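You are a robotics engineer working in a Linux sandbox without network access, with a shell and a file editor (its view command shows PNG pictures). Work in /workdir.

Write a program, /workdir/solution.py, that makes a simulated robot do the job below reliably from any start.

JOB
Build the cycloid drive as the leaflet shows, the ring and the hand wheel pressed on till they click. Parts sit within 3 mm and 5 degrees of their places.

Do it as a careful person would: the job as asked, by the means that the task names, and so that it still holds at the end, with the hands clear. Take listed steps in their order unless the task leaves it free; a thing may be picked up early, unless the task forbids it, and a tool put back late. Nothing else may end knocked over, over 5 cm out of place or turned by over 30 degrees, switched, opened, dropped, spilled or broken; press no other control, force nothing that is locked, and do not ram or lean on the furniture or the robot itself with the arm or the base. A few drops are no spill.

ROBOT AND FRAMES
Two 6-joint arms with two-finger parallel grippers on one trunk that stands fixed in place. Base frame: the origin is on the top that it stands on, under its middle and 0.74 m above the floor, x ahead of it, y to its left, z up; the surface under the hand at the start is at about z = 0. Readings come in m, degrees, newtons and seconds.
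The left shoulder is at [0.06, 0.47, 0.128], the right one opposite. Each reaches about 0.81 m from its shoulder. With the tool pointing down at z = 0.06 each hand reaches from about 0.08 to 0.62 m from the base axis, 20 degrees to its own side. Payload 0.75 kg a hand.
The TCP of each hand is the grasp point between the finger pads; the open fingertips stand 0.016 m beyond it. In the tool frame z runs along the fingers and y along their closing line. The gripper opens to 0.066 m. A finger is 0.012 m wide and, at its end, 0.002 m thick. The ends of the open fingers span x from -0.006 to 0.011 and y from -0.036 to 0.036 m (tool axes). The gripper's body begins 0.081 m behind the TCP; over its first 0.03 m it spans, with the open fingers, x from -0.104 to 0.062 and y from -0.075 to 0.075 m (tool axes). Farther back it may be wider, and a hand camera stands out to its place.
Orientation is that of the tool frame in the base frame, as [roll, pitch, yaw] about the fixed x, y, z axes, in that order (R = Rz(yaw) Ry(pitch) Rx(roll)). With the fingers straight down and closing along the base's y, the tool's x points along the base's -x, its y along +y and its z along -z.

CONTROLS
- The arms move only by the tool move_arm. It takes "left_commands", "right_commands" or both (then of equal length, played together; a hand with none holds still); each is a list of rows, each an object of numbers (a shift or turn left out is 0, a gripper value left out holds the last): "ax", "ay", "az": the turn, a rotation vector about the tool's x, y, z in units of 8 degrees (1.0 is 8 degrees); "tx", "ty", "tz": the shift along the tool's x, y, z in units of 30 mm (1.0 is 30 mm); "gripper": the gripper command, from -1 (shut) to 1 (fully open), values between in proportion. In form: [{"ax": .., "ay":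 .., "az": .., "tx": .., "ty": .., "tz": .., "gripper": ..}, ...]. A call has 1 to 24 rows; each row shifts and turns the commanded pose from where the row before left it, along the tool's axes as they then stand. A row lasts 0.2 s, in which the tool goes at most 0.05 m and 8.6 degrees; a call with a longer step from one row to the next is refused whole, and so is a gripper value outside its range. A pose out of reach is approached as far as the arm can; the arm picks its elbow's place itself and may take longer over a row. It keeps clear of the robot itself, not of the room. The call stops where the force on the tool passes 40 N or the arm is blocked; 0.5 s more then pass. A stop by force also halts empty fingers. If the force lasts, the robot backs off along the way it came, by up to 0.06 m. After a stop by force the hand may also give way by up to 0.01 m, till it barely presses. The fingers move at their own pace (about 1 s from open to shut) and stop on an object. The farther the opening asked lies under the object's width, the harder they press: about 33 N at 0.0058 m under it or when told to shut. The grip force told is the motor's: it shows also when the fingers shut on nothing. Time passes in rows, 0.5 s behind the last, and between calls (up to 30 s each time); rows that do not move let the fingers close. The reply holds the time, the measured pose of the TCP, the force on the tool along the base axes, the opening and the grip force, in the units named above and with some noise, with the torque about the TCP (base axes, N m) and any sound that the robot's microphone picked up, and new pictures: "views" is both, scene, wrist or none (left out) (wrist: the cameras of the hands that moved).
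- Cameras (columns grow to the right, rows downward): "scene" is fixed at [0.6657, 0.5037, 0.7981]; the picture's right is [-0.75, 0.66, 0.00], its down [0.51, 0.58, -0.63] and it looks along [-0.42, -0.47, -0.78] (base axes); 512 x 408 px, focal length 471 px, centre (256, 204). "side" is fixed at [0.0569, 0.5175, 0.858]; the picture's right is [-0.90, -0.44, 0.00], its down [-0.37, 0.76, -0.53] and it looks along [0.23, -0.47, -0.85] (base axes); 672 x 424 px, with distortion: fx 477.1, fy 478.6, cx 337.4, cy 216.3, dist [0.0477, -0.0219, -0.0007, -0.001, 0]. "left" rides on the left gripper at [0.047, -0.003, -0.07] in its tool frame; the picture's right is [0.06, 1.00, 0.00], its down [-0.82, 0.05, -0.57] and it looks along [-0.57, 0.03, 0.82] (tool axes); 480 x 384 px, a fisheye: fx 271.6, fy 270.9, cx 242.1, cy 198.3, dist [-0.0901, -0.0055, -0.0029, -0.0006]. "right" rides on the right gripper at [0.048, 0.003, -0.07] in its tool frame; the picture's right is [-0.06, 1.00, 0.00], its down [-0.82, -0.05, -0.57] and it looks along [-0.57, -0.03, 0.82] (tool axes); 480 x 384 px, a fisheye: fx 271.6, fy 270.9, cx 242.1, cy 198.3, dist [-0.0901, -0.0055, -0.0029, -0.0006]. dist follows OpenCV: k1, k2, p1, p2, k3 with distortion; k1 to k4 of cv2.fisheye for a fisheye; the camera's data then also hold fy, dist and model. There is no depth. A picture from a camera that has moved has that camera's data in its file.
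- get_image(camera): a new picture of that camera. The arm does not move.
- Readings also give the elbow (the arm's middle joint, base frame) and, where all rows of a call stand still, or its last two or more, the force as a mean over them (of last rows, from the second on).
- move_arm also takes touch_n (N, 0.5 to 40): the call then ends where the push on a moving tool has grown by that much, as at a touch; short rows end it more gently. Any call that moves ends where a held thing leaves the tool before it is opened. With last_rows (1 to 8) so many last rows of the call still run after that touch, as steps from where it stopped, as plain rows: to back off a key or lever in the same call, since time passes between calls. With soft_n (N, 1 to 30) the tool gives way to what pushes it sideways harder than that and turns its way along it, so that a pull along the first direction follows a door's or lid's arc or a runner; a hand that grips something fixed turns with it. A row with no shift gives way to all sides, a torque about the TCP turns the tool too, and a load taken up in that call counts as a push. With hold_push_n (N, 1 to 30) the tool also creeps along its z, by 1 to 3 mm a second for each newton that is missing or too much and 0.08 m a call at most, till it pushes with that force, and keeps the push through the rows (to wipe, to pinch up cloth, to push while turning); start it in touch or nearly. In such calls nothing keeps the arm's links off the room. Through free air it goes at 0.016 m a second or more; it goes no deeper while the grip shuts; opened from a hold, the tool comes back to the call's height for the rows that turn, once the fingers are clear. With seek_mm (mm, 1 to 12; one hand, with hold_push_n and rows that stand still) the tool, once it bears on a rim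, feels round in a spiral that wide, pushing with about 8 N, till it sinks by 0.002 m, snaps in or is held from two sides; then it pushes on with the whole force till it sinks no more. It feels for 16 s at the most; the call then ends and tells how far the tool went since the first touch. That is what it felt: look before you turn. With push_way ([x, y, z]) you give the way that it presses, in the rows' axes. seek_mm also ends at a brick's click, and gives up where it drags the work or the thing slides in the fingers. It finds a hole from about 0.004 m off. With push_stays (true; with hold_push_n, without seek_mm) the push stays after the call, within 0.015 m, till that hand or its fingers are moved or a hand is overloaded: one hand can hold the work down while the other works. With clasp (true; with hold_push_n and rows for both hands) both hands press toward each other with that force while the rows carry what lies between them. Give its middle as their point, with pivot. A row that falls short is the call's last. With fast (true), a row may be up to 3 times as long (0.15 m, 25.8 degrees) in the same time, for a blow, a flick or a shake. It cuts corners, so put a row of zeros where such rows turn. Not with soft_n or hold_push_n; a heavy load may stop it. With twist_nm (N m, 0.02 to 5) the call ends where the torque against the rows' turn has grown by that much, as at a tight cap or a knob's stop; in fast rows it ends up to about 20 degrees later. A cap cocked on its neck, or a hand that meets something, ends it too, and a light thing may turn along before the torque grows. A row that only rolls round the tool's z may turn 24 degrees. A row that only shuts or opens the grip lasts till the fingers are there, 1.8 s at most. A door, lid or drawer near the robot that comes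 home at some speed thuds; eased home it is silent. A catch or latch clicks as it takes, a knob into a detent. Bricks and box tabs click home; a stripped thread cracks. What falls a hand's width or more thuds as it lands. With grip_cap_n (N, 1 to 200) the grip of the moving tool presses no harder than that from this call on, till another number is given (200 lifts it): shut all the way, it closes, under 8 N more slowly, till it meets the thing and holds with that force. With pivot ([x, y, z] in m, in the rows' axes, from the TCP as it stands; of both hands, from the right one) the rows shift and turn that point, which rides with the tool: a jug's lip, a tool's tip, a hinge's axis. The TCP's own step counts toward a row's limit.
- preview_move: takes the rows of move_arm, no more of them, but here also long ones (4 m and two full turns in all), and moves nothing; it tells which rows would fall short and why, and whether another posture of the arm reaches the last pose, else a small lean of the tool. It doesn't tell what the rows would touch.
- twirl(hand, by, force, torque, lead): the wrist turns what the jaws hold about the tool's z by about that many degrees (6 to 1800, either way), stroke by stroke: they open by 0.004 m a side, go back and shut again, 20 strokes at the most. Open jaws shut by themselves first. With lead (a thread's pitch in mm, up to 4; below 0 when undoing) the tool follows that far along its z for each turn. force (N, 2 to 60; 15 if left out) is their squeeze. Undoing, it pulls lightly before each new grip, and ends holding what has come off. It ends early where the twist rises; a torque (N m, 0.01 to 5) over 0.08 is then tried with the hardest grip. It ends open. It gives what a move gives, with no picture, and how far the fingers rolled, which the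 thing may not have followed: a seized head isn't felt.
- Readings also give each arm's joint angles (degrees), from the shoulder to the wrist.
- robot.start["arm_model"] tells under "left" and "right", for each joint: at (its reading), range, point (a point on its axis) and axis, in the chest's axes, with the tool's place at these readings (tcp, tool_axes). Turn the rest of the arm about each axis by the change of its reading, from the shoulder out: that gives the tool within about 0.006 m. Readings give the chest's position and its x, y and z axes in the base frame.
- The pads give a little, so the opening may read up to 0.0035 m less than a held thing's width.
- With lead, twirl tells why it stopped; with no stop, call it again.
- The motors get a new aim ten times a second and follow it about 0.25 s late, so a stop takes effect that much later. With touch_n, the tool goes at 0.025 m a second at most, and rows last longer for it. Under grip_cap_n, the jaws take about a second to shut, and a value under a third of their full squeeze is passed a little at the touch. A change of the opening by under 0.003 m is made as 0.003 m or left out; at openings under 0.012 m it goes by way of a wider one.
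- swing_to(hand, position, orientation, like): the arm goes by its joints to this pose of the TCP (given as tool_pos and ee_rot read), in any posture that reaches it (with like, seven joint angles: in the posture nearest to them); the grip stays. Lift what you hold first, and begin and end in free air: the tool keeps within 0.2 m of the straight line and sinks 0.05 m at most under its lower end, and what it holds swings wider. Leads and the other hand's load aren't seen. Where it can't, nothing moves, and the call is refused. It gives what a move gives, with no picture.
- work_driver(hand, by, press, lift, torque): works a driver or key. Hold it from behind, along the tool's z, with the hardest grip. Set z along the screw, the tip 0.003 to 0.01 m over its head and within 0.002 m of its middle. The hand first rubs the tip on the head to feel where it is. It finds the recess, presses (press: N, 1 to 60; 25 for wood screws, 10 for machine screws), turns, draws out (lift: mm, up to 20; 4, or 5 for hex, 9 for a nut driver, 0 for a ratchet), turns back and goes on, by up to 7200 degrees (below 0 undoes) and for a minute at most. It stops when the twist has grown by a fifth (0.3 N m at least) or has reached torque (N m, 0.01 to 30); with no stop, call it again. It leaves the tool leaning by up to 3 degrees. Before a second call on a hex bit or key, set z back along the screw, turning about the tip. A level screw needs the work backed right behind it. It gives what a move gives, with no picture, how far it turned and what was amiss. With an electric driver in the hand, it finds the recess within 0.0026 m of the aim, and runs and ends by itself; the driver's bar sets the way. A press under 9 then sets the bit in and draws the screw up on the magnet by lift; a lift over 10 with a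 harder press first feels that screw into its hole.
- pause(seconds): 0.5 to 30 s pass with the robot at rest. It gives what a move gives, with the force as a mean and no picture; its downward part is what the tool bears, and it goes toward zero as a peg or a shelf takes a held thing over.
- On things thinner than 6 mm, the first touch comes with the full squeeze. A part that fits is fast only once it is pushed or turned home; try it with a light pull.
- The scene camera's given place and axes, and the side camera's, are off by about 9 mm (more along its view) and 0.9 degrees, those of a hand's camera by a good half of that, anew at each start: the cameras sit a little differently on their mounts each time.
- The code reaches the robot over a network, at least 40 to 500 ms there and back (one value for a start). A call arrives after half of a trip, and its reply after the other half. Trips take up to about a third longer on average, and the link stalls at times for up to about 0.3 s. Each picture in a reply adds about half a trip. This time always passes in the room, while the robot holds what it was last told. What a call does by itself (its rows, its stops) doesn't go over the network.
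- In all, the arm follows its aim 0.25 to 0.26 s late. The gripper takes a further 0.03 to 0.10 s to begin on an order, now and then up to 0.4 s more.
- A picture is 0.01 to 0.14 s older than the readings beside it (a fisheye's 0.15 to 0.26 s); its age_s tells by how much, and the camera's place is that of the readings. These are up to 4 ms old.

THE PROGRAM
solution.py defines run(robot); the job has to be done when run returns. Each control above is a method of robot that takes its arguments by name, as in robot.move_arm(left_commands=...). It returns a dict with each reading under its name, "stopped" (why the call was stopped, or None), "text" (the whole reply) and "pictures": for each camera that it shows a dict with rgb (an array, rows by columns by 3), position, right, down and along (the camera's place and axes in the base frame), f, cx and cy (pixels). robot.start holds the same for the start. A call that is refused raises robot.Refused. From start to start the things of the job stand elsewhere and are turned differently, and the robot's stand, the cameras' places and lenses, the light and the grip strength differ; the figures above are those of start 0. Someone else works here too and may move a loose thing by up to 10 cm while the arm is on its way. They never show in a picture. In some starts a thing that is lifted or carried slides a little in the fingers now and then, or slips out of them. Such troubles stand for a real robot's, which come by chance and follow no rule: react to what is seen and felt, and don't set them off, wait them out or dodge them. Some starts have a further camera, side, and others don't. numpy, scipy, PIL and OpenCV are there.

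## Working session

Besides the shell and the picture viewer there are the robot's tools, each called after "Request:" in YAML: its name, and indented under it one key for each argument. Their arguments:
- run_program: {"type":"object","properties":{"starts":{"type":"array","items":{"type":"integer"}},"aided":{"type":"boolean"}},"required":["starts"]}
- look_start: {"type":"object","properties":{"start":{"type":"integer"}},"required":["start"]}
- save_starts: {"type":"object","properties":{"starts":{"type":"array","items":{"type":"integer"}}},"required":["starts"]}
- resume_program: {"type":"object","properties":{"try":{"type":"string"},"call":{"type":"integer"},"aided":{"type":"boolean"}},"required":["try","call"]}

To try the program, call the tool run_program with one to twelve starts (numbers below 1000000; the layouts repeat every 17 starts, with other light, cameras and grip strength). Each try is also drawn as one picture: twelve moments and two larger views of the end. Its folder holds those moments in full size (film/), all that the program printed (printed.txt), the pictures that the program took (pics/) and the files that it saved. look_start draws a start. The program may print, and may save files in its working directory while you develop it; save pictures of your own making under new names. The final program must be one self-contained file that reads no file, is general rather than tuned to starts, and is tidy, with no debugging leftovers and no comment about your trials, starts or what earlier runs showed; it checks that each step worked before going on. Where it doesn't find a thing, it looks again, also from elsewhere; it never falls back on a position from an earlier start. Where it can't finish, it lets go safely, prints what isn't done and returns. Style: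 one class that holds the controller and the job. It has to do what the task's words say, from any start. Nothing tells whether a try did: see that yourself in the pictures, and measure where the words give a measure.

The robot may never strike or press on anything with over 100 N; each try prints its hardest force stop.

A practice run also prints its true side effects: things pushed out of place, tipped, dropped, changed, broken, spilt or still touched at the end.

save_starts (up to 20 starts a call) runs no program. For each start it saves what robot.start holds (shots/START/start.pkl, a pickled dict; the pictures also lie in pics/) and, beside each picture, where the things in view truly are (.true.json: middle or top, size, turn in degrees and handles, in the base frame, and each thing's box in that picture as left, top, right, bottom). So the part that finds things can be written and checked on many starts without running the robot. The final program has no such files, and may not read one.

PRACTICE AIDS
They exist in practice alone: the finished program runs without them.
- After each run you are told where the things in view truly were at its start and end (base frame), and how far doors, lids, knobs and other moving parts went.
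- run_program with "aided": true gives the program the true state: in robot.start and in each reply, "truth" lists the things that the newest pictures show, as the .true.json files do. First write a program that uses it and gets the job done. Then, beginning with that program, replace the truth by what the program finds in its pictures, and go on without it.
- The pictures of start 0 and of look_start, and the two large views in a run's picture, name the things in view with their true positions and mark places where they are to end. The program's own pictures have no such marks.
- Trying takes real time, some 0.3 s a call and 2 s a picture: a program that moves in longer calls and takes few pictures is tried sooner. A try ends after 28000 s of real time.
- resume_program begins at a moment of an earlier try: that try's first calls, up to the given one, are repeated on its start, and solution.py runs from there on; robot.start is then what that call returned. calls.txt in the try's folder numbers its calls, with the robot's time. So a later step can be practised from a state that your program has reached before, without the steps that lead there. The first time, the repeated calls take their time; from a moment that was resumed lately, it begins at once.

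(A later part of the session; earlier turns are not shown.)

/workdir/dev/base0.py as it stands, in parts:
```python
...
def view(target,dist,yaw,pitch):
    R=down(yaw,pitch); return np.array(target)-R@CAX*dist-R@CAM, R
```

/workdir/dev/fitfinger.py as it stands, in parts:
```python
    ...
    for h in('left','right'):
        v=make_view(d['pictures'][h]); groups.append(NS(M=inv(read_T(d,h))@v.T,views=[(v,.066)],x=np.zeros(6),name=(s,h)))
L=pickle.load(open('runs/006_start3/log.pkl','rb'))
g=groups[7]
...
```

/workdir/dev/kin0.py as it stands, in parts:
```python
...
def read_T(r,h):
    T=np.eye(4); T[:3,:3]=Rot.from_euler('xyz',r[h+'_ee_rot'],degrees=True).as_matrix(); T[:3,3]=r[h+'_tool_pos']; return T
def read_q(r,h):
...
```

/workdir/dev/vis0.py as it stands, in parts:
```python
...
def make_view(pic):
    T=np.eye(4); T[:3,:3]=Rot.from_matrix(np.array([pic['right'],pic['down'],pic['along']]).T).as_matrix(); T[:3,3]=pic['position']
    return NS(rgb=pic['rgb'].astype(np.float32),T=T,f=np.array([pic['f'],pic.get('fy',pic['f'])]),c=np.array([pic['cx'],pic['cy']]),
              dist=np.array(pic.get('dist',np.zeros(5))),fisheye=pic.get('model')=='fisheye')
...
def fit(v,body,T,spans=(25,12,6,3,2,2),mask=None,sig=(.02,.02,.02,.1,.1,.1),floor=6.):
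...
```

View /workdir/dev/g.png

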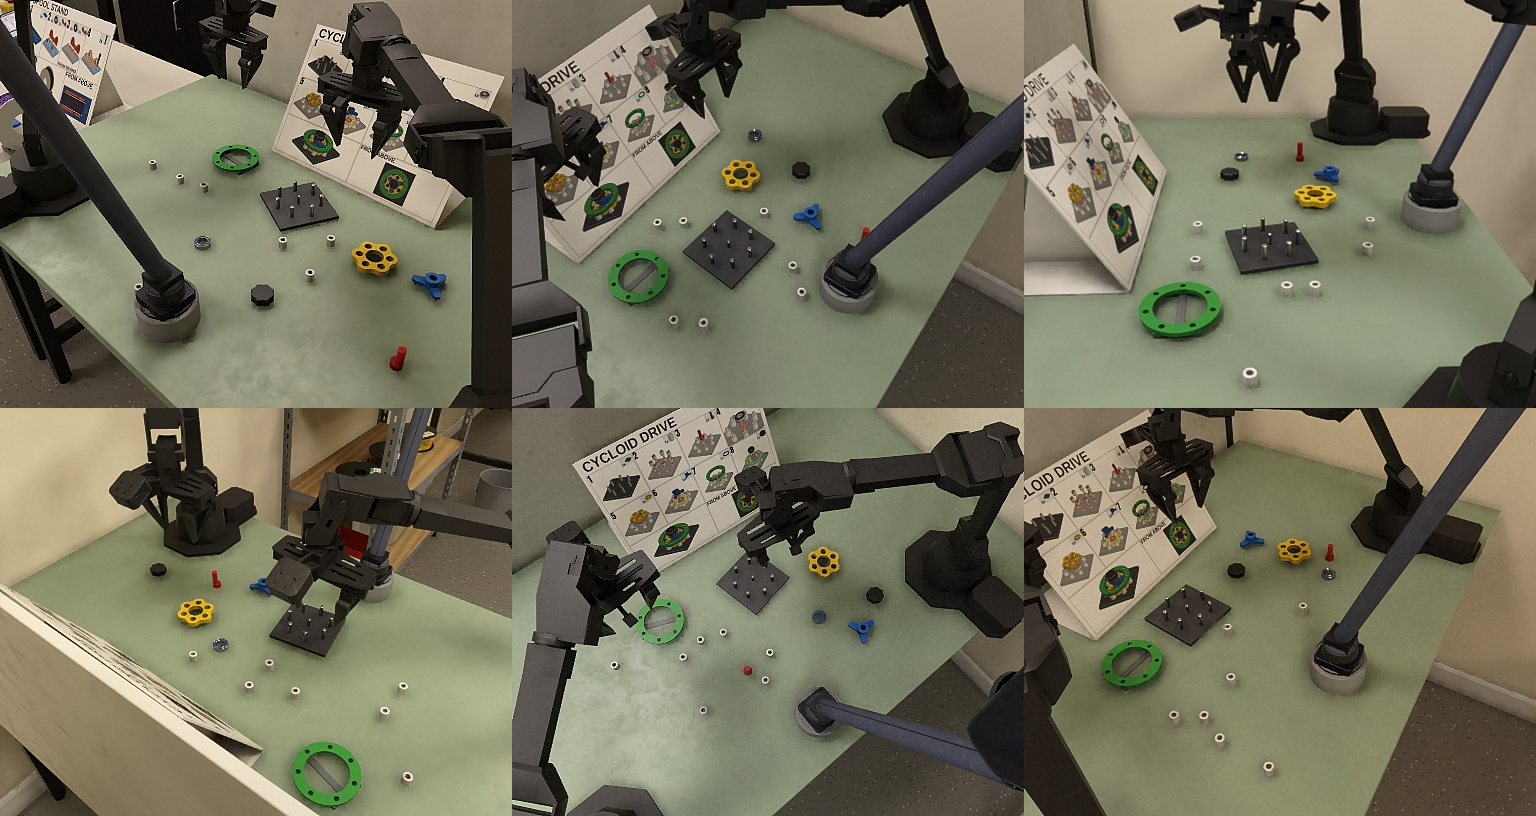

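```bash
cd /workdir; cat > dev/p1_tools.py <<'E'
"""Builds the cycloid drive with two soft arms, guided by the cameras on the hands.

The joint readings are off by degrees, so each arm is first calibrated from pictures of its
own fingers and of the drive's base. Every part is then found by its colour, measured by its
edges on the table and again in the hand, lowered into place and looked at once more.
Lengths are in metres and angles in radians; only the shapes are drawn in millimetres.
"""
from itertools import product
from types import SimpleNamespace as Record

import cv2
import numpy as np
from scipy.spatial import ConvexHull
from scipy.spatial.transform import Rotation

MM = 1e-3
DEG = np.pi / 180
TURN = 2 * np.pi
HANDS = ('left', 'right')


# ---------------------------------------------------------------- poses

def pose(shift=(0, 0, 0), turn=(0, 0, 0)):
    T = np.eye(4)
    T[:3, :3] = cv2.Rodrigues(np.array(turn, float))[0]
    T[:3, 3] = shift
    return T


def flat(x=0., y=0., yaw=0., z=0.):
    return pose((x, y, z), (0, 0, yaw))


def raised(T, height):
    return pose((0, 0, height)) @ T


def inv(T):
    back = np.eye(4)
    back[:3, :3] = T[:3, :3].T
    back[:3, 3] = -T[:3, :3].T @ T[:3, 3]
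    return back


def twist(x):
    return pose(x[:3], x[3:6])


def untwist(T):
    return np.r_[T[:3, 3], Rotation.from_matrix(T[:3, :3]).as_rotvec()]


def carry(T, points):
    return np.asarray(points) @ T[:3, :3].T + T[:3, 3]


def yaw_of(T):
    return np.arctan2(T[1, 0], T[0, 0])


def tilt_of(T):
    return np.arccos(min(T[2, 2], 1.))


def wrap(angle, period=TURN):
    return (angle + period / 2) % period - period / 2


def apart(A, B):
    return np.linalg.norm(A[:2, 3] - B[:2, 3])


def spread(level, height, tilt, yaw):
    """Covariance of a pose from its standard deviations in millimetres and degrees."""
    return np.diag(np.square([level * MM, level * MM, height * MM, tilt * DEG, tilt * DEG, yaw * DEG]))


# ---------------------------------------------------------------- arms

SHOULDER = {'left': np.array([0.06, 0.47, 0.128]), 'right': np.array([0.06, -0.47, 0.128])}
UPPER_ARM, FOREARM, HAND = np.array([0.05955, 0, 0.3]), 0.3, 0.19975
JOINT_LOW = np.array([-150, -70, 30, -80, 12, -166]) * DEG
JOINT_HIGH = np.array([150, 66, 170, 80, 120, 166]) * DEG
REACH = 0.588                       # longest distance from shoulder to wrist that is used
DEAD_BAND = np.array([0.2, 1.0, 0.55, 0.12, 0.2, 0.12]) * DEG
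DOWN = pose(turn=(0, np.pi, 0))
FULL_GAP = 0.066
TIP = np.array([0.0048, 0, 0.016])  # middle of the fingertips in the tool frame


def about_z(a):
    c, s = np.cos(a), np.sin(a)
    return np.array([[c, -s, 0], [s, c, 0], [0, 0, 1]])


def about_y(a):
    c, s = np.cos(a), np.sin(a)
    return np.array([[c, 0, s], [0, 1, 0], [-s, 0, c]])


def chain(hand, q):
    """Pose of the tool, and for each joint its axis and a point on it."""
    waist = about_z(q[0])
    upper = waist @ about_y(q[1])
    fore = upper @ about_y(q[2])
    rolled = fore @ about_z(q[3])
    bent = rolled @ about_y(q[4])
    shoulder = SHOULDER[hand]
    elbow = shoulder + upper @ UPPER_ARM
    wrist = elbow + fore[:, 2] * FOREARM
    T = np.eye(4)
    T[:3, :3] = bent @ about_z(q[5])
    T[:3, 3] = wrist + bent[:, 2] * HAND
    axes = np.array([waist[:, 2], waist[:, 1], waist[:, 1], fore[:, 2], rolled[:, 1], bent[:, 2]])
    return T, axes, np.array([shoulder, shoulder, elbow, wrist, wrist, wrist])


def wrist_of(hand, T):
    return T[:3, 3] - T[:3, 2] * HAND - SHOULDER[hand]


def joints_for(hand, T):
    wrist, upper = wrist_of(hand, T), np.linalg.norm(UPPER_ARM)
    crook = np.arctan2(UPPER_ARM[0], UPPER_ARM[2])
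    bend = np.arccos(np.clip((wrist @ wrist - upper ** 2 - FOREARM ** 2) / (2 * upper * FOREARM), -1, 1))
    waist = np.arctan2(wrist[1], wrist[0])
    lean = (np.arctan2(np.hypot(wrist[0], wrist[1]), wrist[2]) - crook
            - np.arctan2(FOREARM * np.sin(bend), upper + FOREARM * np.cos(bend)))
    M = (about_z(waist) @ about_y(lean + bend + crook)).T @ T[:3, :3]
    return np.array([waist, lean, bend + crook, np.arctan2(M[1, 2], M[0, 2]),
                     np.arccos(np.clip(M[2, 2], -1, 1)), np.arctan2(M[2, 1], -M[2, 0])])


def joint_effects(hand, q, point):
    """Shift of a point and turn of the tool per unit of each joint, as a 6 x 6 matrix."""
    _, axes, pivots = chain(hand, q)
    return np.vstack([np.cross(axes, point - pivots).T, axes.T])


def misreading(hand, q):
    """Maps an arm's 12 error terms (6 offsets, 6 for sag under its weight) to joint errors."""
    T, axes, pivots = chain(hand, q)
    levers = ((1, pivots[3] - pivots[1]), (2, pivots[3] - pivots[2]), (3, 0.1 * T[:3, 2]),
              (4, 0.1 * T[:3, 2]), (3, 0.1 * T[:3, 0]), (4, 0.1 * T[:3, 0]))
    sag = np.zeros((6, 6))
    for i, (joint, lever) in enumerate(levers):
        sag[joint, i] = axes[joint, 1] * lever[0] - axes[joint, 0] * lever[1]
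    return np.hstack([np.eye(6), sag])


def read_pose(reply, hand):
    turn = Rotation.from_euler('xyz', reply[hand + '_ee_rot'], degrees=True)
    return pose(reply[hand + '_tool_pos'], turn.as_rotvec())


def row_between(A, B):
    step = untwist(inv(A) @ B) / np.repeat([30 * MM, 8 * DEG], 3)
    return dict(zip(('tx', 'ty', 'tz', 'ax', 'ay', 'az'), map(float, step)))


# ---------------------------------------------------------------- cameras

def view_of(picture):
    T = pose(picture['position'])
    T[:3, :3] = Rotation.from_matrix(np.array([picture['right'], picture['down'], picture['along']]).T).as_matrix()
    return Record(rgb=picture['rgb'].astype(np.float32), T=T, hand=None, colours=None,
                  f=np.array([picture['f'], picture.get('fy', picture['f'])]),
                  c=np.array([picture['cx'], picture['cy']]),
                  dist=np.array(picture.get('dist', np.zeros(5))), fisheye=picture.get('model') == 'fisheye')


def project(view, P):
    """Pixels of points given in the camera's frame."""
    k = view.dist
    if view.fisheye:
        r = np.maximum(np.hypot(P[..., 0], P[..., 1]), 1e-9)
        angle = np.minimum(np.arctan2(r, P[..., 2]), 1.3)
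        s = angle * angle
        xy = P[..., :2] * (angle * (1 + s * (k[0] + s * (k[1] + s * (k[2] + s * k[3])))) / r)[..., None]
    else:
        xy = P[..., :2] / np.maximum(P[..., 2:], 1e-3)
        x, y = xy[..., 0], xy[..., 1]
        s = np.minimum(x * x + y * y, 1.)
        gain = 1 + s * (k[0] + s * (k[1] + s * k[4]))
        xy = np.stack([x * gain + 2 * k[2] * x * y + k[3] * (s + 2 * x * x),
                       y * gain + k[2] * (s + 2 * y * y) + 2 * k[3] * x * y], -1)
    return xy * view.f + view.c


def in_picture(view, uv):
    inside = (uv > 3).all(-1) & (uv < np.array(view.rgb.shape[1::-1]) - 4).all(-1)
    return inside & (np.linalg.norm(uv - view.c, axis=-1) < 0.9 * view.f[0]) if view.fisheye else inside


def sample(image, uv, how=cv2.INTER_LINEAR):
    uv = np.asarray(uv, np.float32)
    return cv2.remap(image, uv[..., 0], uv[..., 1], how, borderMode=cv2.BORDER_REPLICATE)


def behind(planes, points, eye):
    """Which points a convex solid, given by its planes, hides from the eye."""
    at_point = points @ planes[:, :3].T + planes[:, 3]
    change = planes[:, :3] @ eye + planes[:, 3] - at_point
    crossing = -at_point / np.where(abs(change) < 1e-12, 1e-12, change)
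    enters = np.where(change < 0, crossing, 0).max(-1).clip(0)
    leaves = np.where(change >= 0, crossing, 1).min(-1).clip(None, 1)
    return enters < leaves


# ---------------------------------------------------------------- shapes

# Weights of red, green and blue that make a thing brighter than what lies round it.
LIGHT, DARK, WHITE = (.33, .34, .33), (-.33, -.34, -.33), (.5, -.2, .6)
RED, YELLOW, BLUE, GREEN = (.7, -.5, -.2), (.5, .2, -.7), (-.6, -.1, .7), (-.45, .9, -.45)


def circle(radius, x=0., y=0.):
    angles = np.linspace(0, TURN, int(np.clip(radius * 4, 16, 120)), endpoint=False)
    return np.c_[x + radius * np.cos(angles), y + radius * np.sin(angles)]


def round_of(count, radius, start=0.):
    return [(radius * np.cos(a), radius * np.sin(a)) for a in start + np.arange(count) * TURN / count]


def polygon(corners, step=3.):
    corners = np.array(corners, float)
    return np.vstack([np.linspace(a, b, max(1, int(np.linalg.norm(b - a) / step)), endpoint=False)
                      for a, b in zip(corners, np.roll(corners, -1, 0))])


def cycloid(pins, radius, roller, throw):
    t = np.linspace(0, TURN, 150, endpoint=False)
    lean = np.arctan2(np.sin((1 - pins) * t), radius / (throw * pins) - np.cos((1 - pins) * t))
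    rim = radius * np.exp(1j * t) - roller * np.exp(1j * (t + lean)) - throw * np.exp(1j * pins * t)
    return np.c_[rim.real, rim.imag]


def knob(lobes, radius, depth):
    t = np.linspace(0, TURN, 12 * lobes, endpoint=False)
    return (radius + depth * np.cos(lobes * t))[:, None] * np.c_[np.cos(t), np.sin(t)]


def spoke(angle, inner, outer, width):
    t = np.linspace(-np.pi / 2, np.pi / 2, 11)
    side = np.linspace(inner, outer, 10, endpoint=False)
    rim = np.r_[side - 0.5j * width, outer + 0.5 * width * np.exp(1j * t), side[::-1] + 0.5j * width]
    rim = rim * np.exp(1j * angle)
    return np.c_[rim.real, rim.imag]


def prism(loops, foot, top, hue=None, edges='tcbv'):
    """An upright solid from an outline and its holes. Of its edges those named are looked for:
    t the top's far rim, c the top's near rim, b the foot's near rim, v the upright sides."""
    loops = [loops[0]] + [loop[::-1] for loop in loops[1:]]
    corner = loops[0].min(0) - 1
    plan = np.zeros(np.ceil((loops[0].max(0) + 1 - corner) * 5).astype(int)[::-1] + 1, np.uint8)
    cv2.fillPoly(plan, [np.round((loop - corner) * 80).astype(np.int32) for loop in loops], 1, shift=4)
    along = np.vstack([np.roll(loop, -1, 0) - np.roll(loop, 1, 0) for loop in loops])
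    along /= np.linalg.norm(along, axis=1)[:, None]
    zero = np.zeros(len(along))
    return Record(points=np.c_[np.vstack(loops) * MM, zero], along=np.c_[along, zero],
                  out=np.c_[along[:, 1], -along[:, 0], zero], rim=len(loops[0]), foot=foot * MM, top=top * MM,
                  plan=plan, corner=corner * MM, hue=hue, edges=edges if hue else '')


def covers(solid, xy):
    ij = np.round((xy - solid.corner) * 5000).astype(int)
    rows, columns = solid.plan.shape
    return solid.plan[ij[..., 1].clip(0, rows - 1), ij[..., 0].clip(0, columns - 1)] > 0


def hidden(shape, points, eye):
    """Which points the shape hides from an eye above it."""
    hit = np.zeros(len(points), bool)
    way = (eye - points)[:, :2] / np.maximum(eye[2] - points[:, 2:], 1e-3)
    for solid in shape:
        low = np.maximum(points[:, 2:] + 0.3 * MM, solid.foot)
        rise = low + np.linspace(0, 1, 12) * (solid.top - low) - points[:, 2:]
        hit |= covers(solid, points[:, None, :2] + rise[..., None] * way[:, None]).any(1) & (low[:, 0] < solid.top)
    return hit


def edges_of(shape, eye):
    """The shape's edges as the eye sees them: rows of point, direction, outward way and hue."""
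    rows, up = [], np.array([0, 0, 1.])
    for solid in shape:
        facing = ((eye - solid.points) * solid.out).sum(1)
        for edge, chosen, z, hue in (('t', facing <= 0, solid.top, solid.hue), ('c', facing > 0, solid.top, LIGHT),
                                     ('b', facing > 0, solid.foot, solid.hue)):
            if edge in solid.edges:
                rows.append(np.c_[solid.points + z * up, solid.along, solid.out, np.tile(hue, (len(facing), 1))][chosen])
        if 'v' in solid.edges:
            here, then = facing[:solid.rim], np.roll(facing[:solid.rim], -1)
            for i in np.nonzero(here * then < 0)[0]:
                share = here[i] / (here[i] - then[i])
                point = (1 - share) * solid.points[i] + share * solid.points[(i + 1) % solid.rim]
                rows += [np.r_[point + z * up, up, solid.out[i], solid.hue][None]
                         for z in np.arange(solid.foot + 1.5 * MM, solid.top - MM, 1.5 * MM)]
    rows = np.vstack(rows)
    return rows[~hidden(shape, rows[:, :3] + 0.4 * MM * rows[:, 6:9], eye)]


def finger_edges(gap):
    """The outline of both fingers in the tool frame, in rows like those of edges_of."""
    lines = (((-0.12, 0, 16), (-16.7, 4.54, -30), (-1, -1, 0), np.linspace(0.04, 1, 24)),
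             ((9.73, 1.74, 16), (16.5, 16.45, -18), (1, 1, 1), np.linspace(0.04, 1, 24)),
             ((9.73, 0, 16), (-0.12, 0, 16), (0, -1, 1), np.linspace(0.15, 0.85, 6)))
    rows = []
    for side, (start, end, out, shares) in product((-1, 1), lines):
        mirror, way = np.array([1, side, 1]), np.subtract(end, start)
        rows += [np.r_[((start + share * way) * MM + [0, gap / 2 - 0.09 * MM, 0]) * mirror,
                       way / np.linalg.norm(way) * mirror, out * mirror, DARK] for share in shares]
    return np.array(rows)


# One finger as two convex solids, with y counted outward from the face of its tip.
FINGER = [np.array(corners) * MM for corners in (
    [(-0.6, -0.3, 16.4), (10.2, -0.3, 16.4), (-0.6, 2.3, 16.4), (10.2, 2.3, 16.4), (17.5, 3, -18), (17.5, 17.5, -18),
     (-13, 17.5, -18), (-31, 7.5, -66), (-31, 34, -66), (17.5, 7.5, -66), (17.5, 34, -66)],
    [(x, y, z) for x in (-10, 18) for y, z in ((12, -18), (17.5, -18), (60, -52), (60, -81), (12, -81))])]
FINGER_PLANES = [np.unique(ConvexHull(corners).equations.round(7), axis=0) for corners in FINGER]


def behind_fingers(points, eye, gap):
    """Which points, given like the eye in the tool frame, the fingers hide."""
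    hit = np.zeros(points.shape[:-1], bool)
    for side, planes in product((-1, 1), FINGER_PLANES):
        mirror, shift = np.array([1, side, 1]), np.array([0, gap / 2, 0])
        hit |= behind(planes, points * mirror - shift, eye * mirror - shift)
    return hit


# ---------------------------------------------------------------- fitting a shape to a picture

def find_edges(view, edges, T, span):
    """For each edge point: where the picture has it, the direction across it and its contrast."""
    P, along, out, hue = np.hsplit(edges, 4)
    uv = project(view, carry(T, P))
    along = project(view, carry(T, P + 1e-4 * along)) - uv
    along /= np.linalg.norm(along, axis=1)[:, None] + 1e-12
    across = np.c_[along[:, 1], -along[:, 0]]
    across *= np.sign(((project(view, carry(T, P + 1e-4 * out)) - uv) * across).sum(1))[:, None]
    per_pixel = 2 if span < 6 else 1
    offsets = np.arange(-span - 2, span + 2.01, 1 / per_pixel)
    line = uv[:, None] + offsets[:, None] * across[:, None]
    profile = sum(sample(view.rgb, line + k * along[:, None], cv2.INTER_CUBIC) for k in (-1, 0, 1)) / 3
    profile = (profile * hue[:, None]).sum(2)
    slope = (profile[:, :-2 * per_pixel] - profile[:, 2 * per_pixel:]) / 2
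    before, middle, after = slope[:, :-2], slope[:, 1:-1], slope[:, 2:]
    offsets = offsets[per_pixel + 1:-per_pixel - 1]
    peaks = np.where((middle >= before) & (middle > after), middle, 0)
    best = np.arange(len(P)), (peaks * np.exp(-0.5 * (offsets / span) ** 2)).argmax(1)
    fraction = 0.5 * (before - after)[best] / np.minimum((before - 2 * middle + after)[best], -1e-6)
    return uv + across * (offsets[best[1]] + fraction.clip(-1, 1) / per_pixel)[:, None], across, peaks[best]


def fit_pose(view, outline, guess, covariance, spans):
    """Fits a thing's pose in the camera's frame to the edges that outline(pose) gives.

    Besides the pose it returns the share of edges found and what the picture alone says:
    a twist x of that pose costs |root @ x + rest|^2. A seventh unknown takes up blur's bias."""
    prior = np.zeros((7, 7))
    prior[:6, :6], prior[6, 6] = np.linalg.inv(covariance), 1 / 0.25 ** 2
    T, bias = guess, 0.
    for span in spans:
        edges = outline(T)
        if len(edges) < 14:
            return None
        found, across, contrast = find_edges(view, edges, T, span)
        scale = max(0.45, span / 5)
        for _ in range(4):
            P = carry(T, edges[:, :3])
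            uv = project(view, P)
            miss = ((uv - found) * across).sum(1) + bias
            pull = np.stack([((project(view, P + 1e-5 * axis) - uv) * across).sum(1) / 1e-5 for axis in T[:3, :3].T], 1)
            J = np.c_[pull, np.cross(edges[:, :3], pull), np.ones(len(P))]
            weight = (contrast > 3) * contrast / (contrast + 6) / (1 + (miss / scale) ** 2) / (1.3 * scale) ** 2
            H, g = J.T @ (weight[:, None] * J), J.T @ (weight * miss)
            step = -np.linalg.solve(H + prior, g + prior @ np.r_[untwist(inv(guess) @ T), bias])
            T, bias = T @ twist(step), bias + step[6]
    g = g + H @ step
    share = H[:6, 6] / (H[6, 6] + prior[6, 6])
    values, vectors = np.linalg.eigh(H[:6, :6] - np.outer(share, H[6, :6]))
    values = np.sqrt(values.clip(1e-3))
    good = (contrast > 3) & (abs(miss) < 1)
    return Record(T=T, edges=edges, good=good, share=good.mean(), root=values[:, None] * vectors.T,
                  rest=vectors.T @ (g[:6] - share * (g[6] + prior[6, 6] * bias)) / values)


def edge_scores(view, edges, T, shifts, blur):
    """How well the edges suit the picture under each of the shifts, given in the thing's frame."""
    _, across, _ = find_edges(view, edges, T, 1)
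    image = cv2.GaussianBlur(view.rgb, (0, 0), blur)
    uv = project(view, carry(T, edges[:, :3] + shifts[:, None]))
    step = sample(image, uv - 1.5 * blur * across) - sample(image, uv + 1.5 * blur * across)
    return np.tanh((step * edges[:, 9:]).sum(2) / 25).mean(1)


def lattice(*axes):
    return np.stack(np.meshgrid(*axes, indexing='ij'), -1).reshape(-1, len(axes))
E
cat > dev/t1.py <<'E'
import sys,pickle; sys.path.insert(0,'dev')
from p1_tools import *
L=pickle.load(open('runs/006_start3/log.pkl','rb')); d=pickle.load(open('shots/3/start.pkl','rb'))
v=view_of(d['pictures']['right']); M=inv(read_pose(d,'right'))@v.T
e=finger_edges(.066); T=inv(M); sh=lattice(*[np.arange(-12,13,1.5)*MM]*3); T=T@pose(sh[edge_scores(v,e,T,sh,2.5).argmax()])
f=fit_pose(v,lambda T:e,T,spread(5,5,.4,.4),(10,6,4,3,2,2)); print(f.share,untwist(M@f.T)*1e3); M=inv(f.T)
ims=[]
K=np.array([[v.f[0],0,v.c[0]],[0,v.f[1],v.c[1]],[0,0,1]])
uv=lattice(np.arange(384.),np.arange(480.))[:,::-1]; xy=cv2.fisheye.undistortPoints(uv.reshape(-1,1,2).copy(),K,v.dist).reshape(-1,2); P=carry(M,np.c_[xy,np.ones(len(xy))]*.3)
for i,gap in zip(range(7,12),(.066,.0495,.033,.0165,.0066)):
    im=(255*(L[i][2]['pictures']['right']['rgb'][...,::-1]/255)**.6).astype(np.uint8).copy()
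    m=behind_fingers(P,M[:3,3],gap).reshape(384,480).astype(np.uint8)
    cv2.drawContours(im,cv2.findContours(m,cv2.RETR_LIST,1)[0],-1,(0,0,255),1); ims.append(im)
cv2.imwrite('dev/g.png',np.vstack([np.hstack(ims[:2]),np.hstack(ims[2:4])]))
E
python dev/t1.py
```

```text
1.0 [-2.5507307  -1.3204295  -2.08662494 -2.63302895 -2.27567847 -2.87736678]
```

View /workdir/dev/g.png

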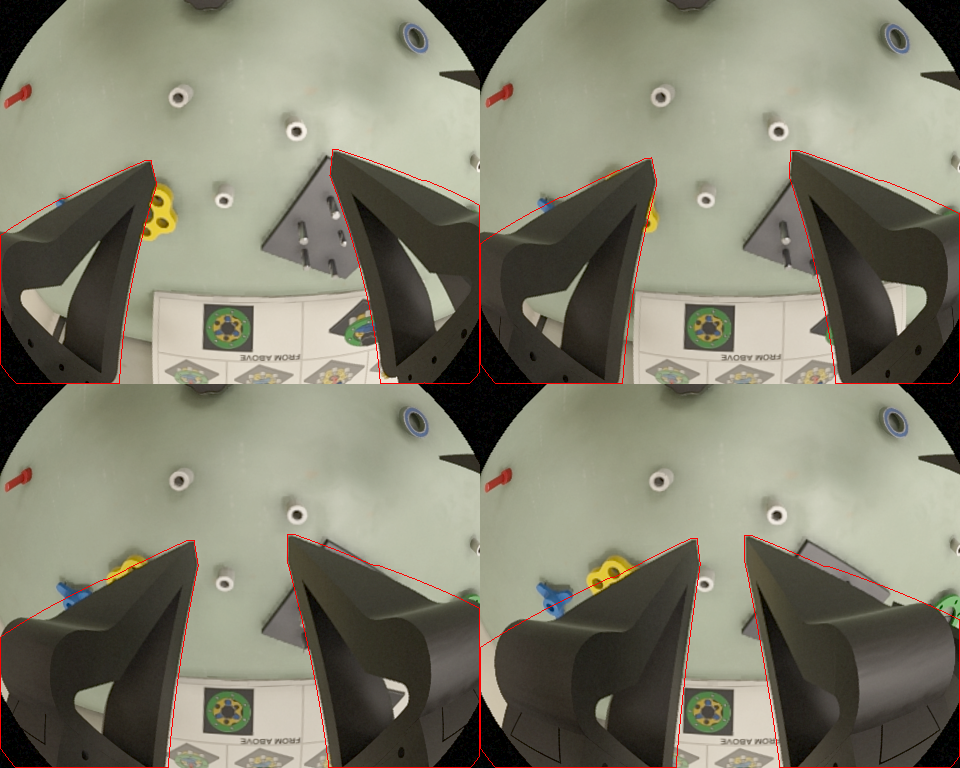

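```bash
cd /workdir; cat > dev/p2_parts.py <<'E'


# ---------------------------------------------------------------- the parts

PINS = round_of(7, 45)
PLATE, PIN_TOP, THROW = 10, 36, 3


def pin(radius, top, x=0., y=0.):
    return [prism([circle(radius - 0.07, x, y)], top - 1.3, top - 0.3, LIGHT, 'tc'),
            prism([circle(radius, x, y)], PLATE, top - 1.3, DARK, 'b')]


def ramp(value, low, high):
    return ((value - low) / (high - low)).clip(0, 1)


# Colour tests on the logarithms of red/green, blue/green and brightness, relative to the table.
def is_dark(red, blue, light):
    return ramp(-light, 0.2, 0.4) * ramp(red + blue, -0.04, 0.08) * ramp(-abs(red - blue), -0.4, -0.25)


def is_white(red, blue, light):
    return ramp(red + blue, 0.02, 0.16) * ramp(light, -0.2, 0.05) * ramp(-abs(red - blue), -0.3, -0.2)


def is_red(red, blue, light):
    return ramp(red, 0.4, 0.7) * ramp(blue, -0.6, -0.4)


def is_yellow(red, blue, light):
    return ramp(-blue, 0.4, 0.7) * ramp(red, -0.1, 0.1)


def is_green(red, blue, light):
    return ramp(-red, 0.15, 0.35) * ramp(-blue, 0.1, 0.3)


def is_blue(red, blue, light):
    return ramp(blue - red, 0.5, 0.9)


def is_bluish(red, blue, light):
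    return ramp(blue - red, 0.08, 0.35) * ramp(blue, 0.05, 0.2)


def holds(point, turns, start=0.):
    return [(*point, start + i * TURN / turns) for i in range(turns)]


# shape: in the part's own frame, whose origin lies under its axis; period: the turn after which it
# looks the same (0: any); bands: height of its middle, radii where its colour is and where it is not;
# lies: its foot's height when found; holds: places of the fingertips and turns of the hand;
# width: the gap of the fingers that hold it; play: by how much more they open to pass over it.
KINDS = {kind.name: kind for kind in (
    Record(name='base', period=TURN, radius=88, height=PIN_TOP, lies=0, colour=is_dark, bands=(9, 0, 58, 90, 100),
           shape=[prism([polygon([(-62, -62), (62, -62), (62, 62), (-62, 62)])], 3.3, PLATE, DARK, 'tb')]
           + pin(2.5, 30) + [solid for x, y in PINS for solid in pin(3.5, PIN_TOP, x, y)]),
    Record(name='roller', period=0, radius=8, height=18, lies=0, colour=is_white, bands=(16, 4, 8, 12, 18),
           shape=[prism([circle(8), circle(4)], 0, 18, WHITE, 'tcv')],
           holds=holds((0, 0, 7), 24), width=16, play=12),
    Record(name='cam', period=TURN, radius=12, height=42, lies=0, colour=is_red, bands=(18, 0, 6, 26, 32),
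           shape=[prism([circle(9.5, THROW)], 0, 10, RED, 'tbv'), prism([circle(6)], 10, 42, RED, 'tcv')],
           holds=holds((0, 0, 27), 24), width=12, play=14),
    Record(name='bearing', period=0, radius=16, height=10, lies=0, colour=is_bluish, bands=(10, 11, 15, 19, 25),
           shape=[prism([circle(16), circle(10)], 0, 9.5), prism([circle(14.5), circle(11.5)], 9.5, 10, BLUE, 'ts')],
           holds=holds((0, 0, 4), 24), width=32, play=10),
    Record(name='disc', period=TURN / 6, radius=40, height=10, lies=9, colour=is_yellow, bands=(17, 18, 34, 47, 55),
           shape=[prism([cycloid(7, 45, 8, THROW), circle(16.5)] + [circle(7, *at) for at in round_of(6, 27.5, 30 * DEG)],
                        0, 10, YELLOW, 'tcb')],
           holds=holds((0, 0, 5.5), 6), width=46, play=6),
    Record(name='flange', period=TURN / 3, radius=33, height=27, lies=0, colour=is_blue, bands=(22, 7, 13, 40, 46),
           shape=[prism([circle(13), circle(6.5)], 14, 27, BLUE, 'tc')]
           + [prism([spoke(a * DEG, 12, 27.5, 12)], 9, 14, BLUE, 'tb') for a in (30, 150, 270)],
           holds=holds((0, 0, 18), 24), width=26, play=12),
    Record(name='ring', period=TURN / 7, radius=54, height=6, lies=9, colour=is_green, bands=(14, 38, 52, 60, 67),
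           shape=[prism([circle(54), circle(36)] + [circle(4, *at) for at in PINS], 0, 6, GREEN, 'tcb')],
           holds=[(x, y, -1, np.arctan2(y, x) + side * TURN / 4) for x, y in round_of(7, 45, TURN / 14) for side in (-1, 1)],
           width=18, play=10),
    Record(name='wheel', period=TURN / 8, radius=20, height=18, lies=0, colour=is_dark, bands=(12, 0, 16, 27, 33),
           shape=[prism([knob(8, 18.6, 0.9)], 0, 18, DARK, 'tb')],
           holds=holds((0, 0, 7), 8, TURN / 16), width=37, play=12))}
BASE = KINDS['base']

# The leaflet's stand, seen from the middle of its front edge: width, depth, height, lean of its face.
LEAFLET = Record(width=0.42, depth=0.193, height=0.265, lean=0.55)
TABLE = np.array([[-0.14, -0.56], [0.62, 0.56]])    # the part of the table within reach


def behind_leaflet(points):
    """Signed distances of points, given in the leaflet's frame, from the five planes that bound it."""
    return points @ LEAFLET_PLANES[:, :3].T + LEAFLET_PLANES[:, 3]


LEAFLET_PLANES = np.array([np.array([-1, 0, LEAFLET.lean, 0]) / np.hypot(1, LEAFLET.lean), [1, 0, 0, -LEAFLET.depth],
                           [0, 1, 0, -LEAFLET.width / 2], [0, -1, 0, -LEAFLET.width / 2], [0, 0, 1, -LEAFLET.height]])

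# Points on the bulk of a hand, and balls (x, y, z, radius) round the post between the arms.
HAND_BULK = np.vstack([lattice([-0.104, -0.05, 0, 0.062], [-0.075, 0, 0.075], [-0.081, -0.12]),
                       lattice([-0.14], [-0.03, 0.03], [-0.11, -0.16]), lattice([-0.04, 0.04], [-0.04, 0.04], [-0.2]),
                       [(0.06, 0, -0.06)]])
POST = np.array([(0, 0, 0.0, 0.046), (0, 0, 0.025, 0.046), (0, 0, 0.06, 0.04)]
                + [(-0.45 * (z - 0.07), 0, z, 0.028) for z in np.arange(0.09, 0.5, 0.03)])


def grasp(hold, lean):
    """The tool's pose in a part's frame, leaning about the closing line of the fingers."""
    x, y, z, yaw = hold
    return flat(x * MM, y * MM, yaw, z * MM) @ pose(turn=(0, lean, 0)) @ DOWN @ pose(-TIP)


def finger_points(gap):
    ridge = np.array([(0, 2, 16), (10, 2, 16), (-6, 9, 0), (13, 9, 0), (-13, 17, -18), (17, 17, -18),
                      (0, 35, -32), (0, 55, -48)]) * MM + [0, gap / 2, 0]
    return np.vstack([ridge, ridge * [1, -1, 1]])


# ---------------------------------------------------------------- finding things by colour

def colours_at(view, points):
    """Colour logarithms where the points (rows by columns) appear, and which of them are in sight."""
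    if view.colours is None:
        image = np.log(cv2.GaussianBlur(view.rgb, (0, 0), 0.8) + 10)
        view.colours = np.dstack([image[..., 0] - image[..., 1], image[..., 2] - image[..., 1], image.mean(2)])
        top = lattice(np.arange(-0.05, 0.45, 0.01), np.arange(-0.4, 0.4, 0.01), [0])
        colours, seen = colours_at(view, top[None])
        table = colours[:, seen].T
        if len(table) > 20:
            table = table[table[:, 2] >= np.percentile(table[:, 2], 30)]
            table = table[table[:, :2].sum(1) <= np.percentile(table[:, :2].sum(1), 70)]
            view.colours -= np.median(table, 0)
    P = carry(inv(view.T), points)
    uv = project(view, P)
    seen = in_picture(view, uv) & (P[..., 2] > 0.02)
    if view.hand:
        seen[seen] = ~behind_fingers(carry(view.mount, P[seen]), view.mount[:3, 3], view.gap - 2 * MM)
    return np.moveaxis(sample(view.colours, uv), -1, 0), seen


def spots(view, kind, area, leaflet=None):
    """Places within the area where the view has the kind's colour in its size: rows of score, x, y."""
    level, *radii = np.array(kind.bands) * MM
    step = max(1.5 * MM, radii[1] / 14)
    xs, ys = (np.arange(low - radii[3], high + radii[3], step) for low, high in area.T)
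    points = lattice(xs, ys, [level]).reshape(len(xs), len(ys), 3)
    colours, seen = colours_at(view, points)
    eye = view.T[:3, 3]
    seen &= np.linalg.norm(points[..., :2] - eye[:2], axis=2) < 1.5 * eye[2]
    if leaflet is not None:
        seen[seen] = ~behind(LEAFLET_PLANES, carry(inv(leaflet), points[seen]), carry(inv(leaflet), eye))
    grid = np.arange(-int(radii[3] / step), int(radii[3] / step) + 1) * step
    distance = np.hypot(grid[:, None], grid)
    match, score = (kind.colour(*colours) * seen).astype(np.float32), 0
    for sign, inner, outer, least in ((1, *radii[:2], 0.6), (-1, *radii[2:], 0.35)):
        band = ((distance >= inner) & (distance <= outer)).astype(np.float32)
        sums = [cv2.filter2D(image, -1, band / band.sum(), borderType=cv2.BORDER_CONSTANT)
                for image in (match, seen.astype(np.float32))]
        score = score + np.where(sums[1] > least, sign * sums[0] / sums[1].clip(least), -1)
    score = score.astype(np.float32)
    peaks = (score >= cv2.dilate(score, np.ones((len(grid) // 2 | 1,) * 2))) & (score > 0.35)
    found = []
    for row in sorted(np.c_[score[peaks], points[peaks][:, :2]], key=lambda row: -row[0]):
        if all(np.linalg.norm(row[1:] - other[1:]) > radii[2] for other in found):
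            found.append(row)
    return found


def find_leaflet(views):
    """The pose of the leaflet's stand: where paper stands behind bare table in all the views."""
    half = LEAFLET.width / 2
    face = lattice([0], np.linspace(-half + 0.008, half - 0.008, 15), [0.008, 0.03, 0.07])
    face[:, 0] = LEAFLET.lean * face[:, 2]
    bare = np.vstack([lattice([-0.008, -0.03], np.linspace(-half, half, 15), [0]),
                      lattice([0, 0.02], [-half - 0.05, -half - 0.012, half + 0.012, half + 0.05], [0])])
    best = np.array([0.45, 0, 0])
    for span in ((0.15, 0.2, 0.3), (0.024, 0.04, 0.08), (0.006, 0.01, 0.02)):
        tries = best + lattice(*(np.linspace(-s, s, n) for s, n in zip(span, (15, 11, 7))))
        points = np.stack([carry(flat(*at), np.vstack([face, bare])) for at in tries])
        score = 0
        for view in views:
            (red, blue, light), seen = colours_at(view, points)
            paper = np.tanh((red + blue - 0.08) / 0.04) * (abs(red + blue) < 0.3) * (light > -0.45) * seen
            score = score + paper[:, :len(face)].sum(1) - paper[:, len(face):].sum(1)
        best = tries[score.argmax()]
    return flat(*best)


def outline_in(view, shape, others=()):
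    """Gives the shape's edges that the view shows at a pose; others are (shape, pose) in the camera's frame."""
    def outline(T):
        edges = edges_of(shape, inv(T)[:3, 3])
        P = carry(T, edges[:, :3] + 0.6 * MM * edges[:, 6:9])
        keep = in_picture(view, project(view, P))
        if view.hand:
            keep &= ~behind_fingers(carry(view.mount, P), view.mount[:3, 3], view.gap)
        for other, where in others:
            back = inv(T if where is None else where)
            keep &= ~hidden(other, carry(back, P), back[:3, 3])
        return edges[keep]
    return outline


def search(view, outline, guess, reach, turns):
    """The level shifts within reach and the turns of the guess whose edges suit the picture, best first."""
    shifts = lattice(*[np.linspace(-reach, reach, 13)] * 2, [0])
    blur = max(1, reach / 9 * view.f[0] / np.linalg.norm(guess[:3, 3]))
    found = []
    for turn in turns:
        T = guess @ flat(yaw=turn)
        edges = outline(T)
        if len(edges) >= 14:
            scores = edge_scores(view, edges, T, shifts, blur)
            found.append((scores.max(), T @ pose(shifts[scores.argmax()])))
    return [T for _, T in sorted(found, key=lambda entry: -entry[0])]


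# ---------------------------------------------------------------- calibration

ARM_TERMS = 18      # 6 joint offsets, 6 terms of sag, 6 for the camera's mount
ARM_DOUBT = np.r_[np.array([1.5, 1.5, 1.5, 3, 3, 3]) * DEG, [0.04] * 6, [5 * MM] * 3, [0.45 * DEG] * 3]
UNMODELLED = spread(0.4, 0.5, 0.2, 0.12)


def sighting(fit, doubt):
    """Weights and offset of a fit's residual, allowing for a further doubt about the pose."""
    soften = np.linalg.inv(np.linalg.cholesky(np.eye(6) + fit.root @ doubt @ fit.root.T))
    return Record(T=fit.T, root=soften @ fit.root, rest=soften @ fit.rest)
E
python - <<'E'
import re
s=open('/workdir/dev/p1_tools.py').read()
s=s.replace("""('c', facing > 0, solid.top, LIGHT),
                                     ('b', facing > 0, solid.foot, solid.hue)):""","""('c', facing > 0, solid.top, LIGHT),
                                     ('s', facing > 0, solid.top, solid.hue), ('b', facing > 0, solid.foot, solid.hue)):""")
s=s.replace("t the top's far rim, c the top's near rim, b the foot's near rim, v the upright sides.","t the top's far rim, c its near rim as a crease, s the same by hue, b the foot's near rim, v the sides.")
open('/workdir/dev/p1_tools.py','w').write(s)
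E
cat > dev/lib.py <<'E'
import pickle,json,glob,sys,time
exec(open('/workdir/dev/p1_tools.py').read()+open('/workdir/dev/p2_parts.py').read())
np.set_printoptions(precision=3,suppress=True,linewidth=170)
NAMES={'drive base':'base','roller':'roller','eccentric cam':'cam','cam bearing':'bearing','lobed disc':'disc','output flange':'flange','pin ring':'ring','hand wheel':'wheel','leaflet':'leaflet'}
def truth_of(s):
    out={}
    for f in glob.glob(f'/workdir/shots/{s%17}/pics/*.true.json'):
        for t in json.load(open(f))['things']:
            if t['name'] in NAMES: out[(NAMES[t['name']],tuple(t['centre']))]=t
    return out
def paint(v,edges=None,T=None,good=None,sc=2,im=None):
    if im is None: im=cv2.resize((255*(v.rgb[...,::-1]/255)**0.75).astype(np.uint8),None,fx=sc,fy=sc,interpolation=cv2.INTER_CUBIC)
    if edges is not None:
        for k,p in enumerate((project(v,carry(T,edges[:,:3]))+0.5)*sc-0.5): cv2.circle(im,tuple(np.round(p*16).astype(int)),13,(0,0,255) if good is None or good[k] else (255,255,0),-1,cv2.LINE_AA,4)
    return im
def crop(im,v,T,sc,size,z=0.):
    c=(project(v,carry(T,np.array([0,0,z])))*sc).astype(int); p=cv2.copyMakeBorder(im,size,size,size,size,0); c=np.clip(c,0,np.array(im.shape[1::-1]))
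    return p[c[1]+size//2:c[1]+size//2+size,c[0]+size//2:c[0]+size//2+size].copy()
def sheet(ims,cols,path='/workdir/dev/g.png'):
    ims=list(ims)
    while len(ims)%cols: ims.append(np.zeros_like(ims[0]))
    cv2.imwrite(path,np.vstack([np.hstack(ims[i:i+cols]) for i in range(0,len(ims),cols)]))
E
cat > dev/t2.py <<'E'
import sys; sys.path.insert(0,'dev')
from lib import *
stat={}
for s in range(17):
    d=pickle.load(open(f'shots/{s}/start.pkl','rb')); tr=truth_of(s); vs=[]
    for c,p in d['pictures'].items():
        v=view_of(p)
        if c in HANDS: v.hand=c; v.mount=inv(read_pose(d,c))@v.T; v.gap=.058
        vs.append(v)
    t0=time.time(); lf=find_leaflet([v for v in vs if v.T[0,3]<.5]); tl=[k[1] for k in tr if k[0]=='leaflet']
    print(s,lf[:2,3]+[.097,0],round(yaw_of(lf)/DEG),tl,round(time.time()-t0,1))
    for v in vs:
        for k in KINDS.values():
            P=np.array([t[1][:2] for t in tr if t[0]==k.name])
            for sc,x,y in spots(v,k,TABLE,lf):
                e=np.linalg.norm(P-[x,y],axis=1).min() if len(P) else 1
                stat.setdefault((k.name,bool(v.hand),e<(.045 if v.hand else .03)),[]).append(sc)
for k in sorted(stat): print(k,len(stat[k]),np.percentile(stat[k],[5,50,95]))
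E
time python dev/t2.py
```

```text
0 [0.578 0.014] 3 [] 0.5
1 [ 0.471 -0.072] -3 [(0.488, -0.081, 0.133)] 0.5
2 [ 0.597 -0.046] 0 [] 0.6
3 [0.592 0.006] -1 [] 0.5
4 [ 0.533 -0.028] -4 [(0.538, -0.034, 0.133)] 0.5
5 [0.504 0.024] -2 [(0.526, 0.038, 0.133)] 0.6
6 [ 0.58  -0.062] -1 [(0.574, -0.063, 0.133)] 0.6
7 [ 0.586 -0.008] 0 [(0.591, -0.005, 0.133)] 0.5
8 [ 0.494 -0.022] 2 [(0.49, -0.016, 0.133)] 0.5
9 [ 0.576 -0.16 ] 1 [] 0.5
10 [ 0.543 -0.022] 3 [(0.54, -0.016, 0.133)] 0.5
11 [ 0.578 -0.074] -2 [] 0.5
12 [0.533 0.006] -1 [] 0.6
13 [ 0.531 -0.046] 1 [(0.535, -0.046, 0.133)] 0.5
14 [0.53  0.018] 2 [(0.529, 0.013, 0.133)] 0.5
15 [0.585 0.032] 2 [] 0.5
16 [0.568 0.056] -1 [] 0.4
('base', False, np.False_) 344 [0.375 0.531 0.743]
('base', False, np.True_) 29 [0.665 0.965 0.983]
('base', True, np.False_) 11 [0.375 0.477 0.697]
('base', True, np.True_) 27 [0.499 0.962 0.983]
('bearing', False, np.False_) 71 [0.361 0.536 0.633]
('bearing', False, np.True_) 25 [0.437 0.748 0.93 ]
('bearing', True, np.False_) 16 [0.396 0.506 0.585]
('bearing', True, np.True_) 15 [0.572 0.938 0.976]
('cam', False, np.False_) 8 [0.479 0.821 0.943]
('cam', False, np.True_) 30 [0.881 0.999 1.   ]
('cam', True, np.False_) 1 [0.844 0.844 0.844]
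('cam', True, np.True_) 9 [0.769 1.    1.   ]
('disc', False, np.False_) 1 [0.373 0.373 0.373]
('disc', False, np.True_) 29 [0.786 0.998 1.   ]
('disc', True, np.False_) 1 [0.99 0.99 0.99]
('disc', True, np.True_) 18 [0.511 0.879 0.996]
('flange', False, np.False_) 3 [0.759 0.996 0.999]
('flange', False, np.True_) 25 [0.633 0.992 1.   ]
('flange', True, np.True_) 8 [0.999 1.    1.   ]
('ring', False, np.True_) 30 [0.404 0.987 1.   ]
('ring', True, np.True_) 27 [0.627 0.926 0.992]
('roller', False, np.False_) 379 [0.362 0.485 0.686]
('roller', False, np.True_) 217 [0.566 0.852 0.951]
('roller', True, np.False_) 252 [0.367 0.513 0.641]
('roller', True, np.True_) 71 [0.681 0.85  0.957]
('wheel', False, np.False_) 1222 [0.359 0.458 0.667]
('wheel', False, np.True_) 30 [0.636 0.983 0.999]
('wheel', True, np.False_) 228 [0.36  0.504 0.665]
('wheel', True, np.True_) 8 [0.661 0.995 1.   ]
real	1m29.228s
user	2m43.051s
sys	0m6.349s
```

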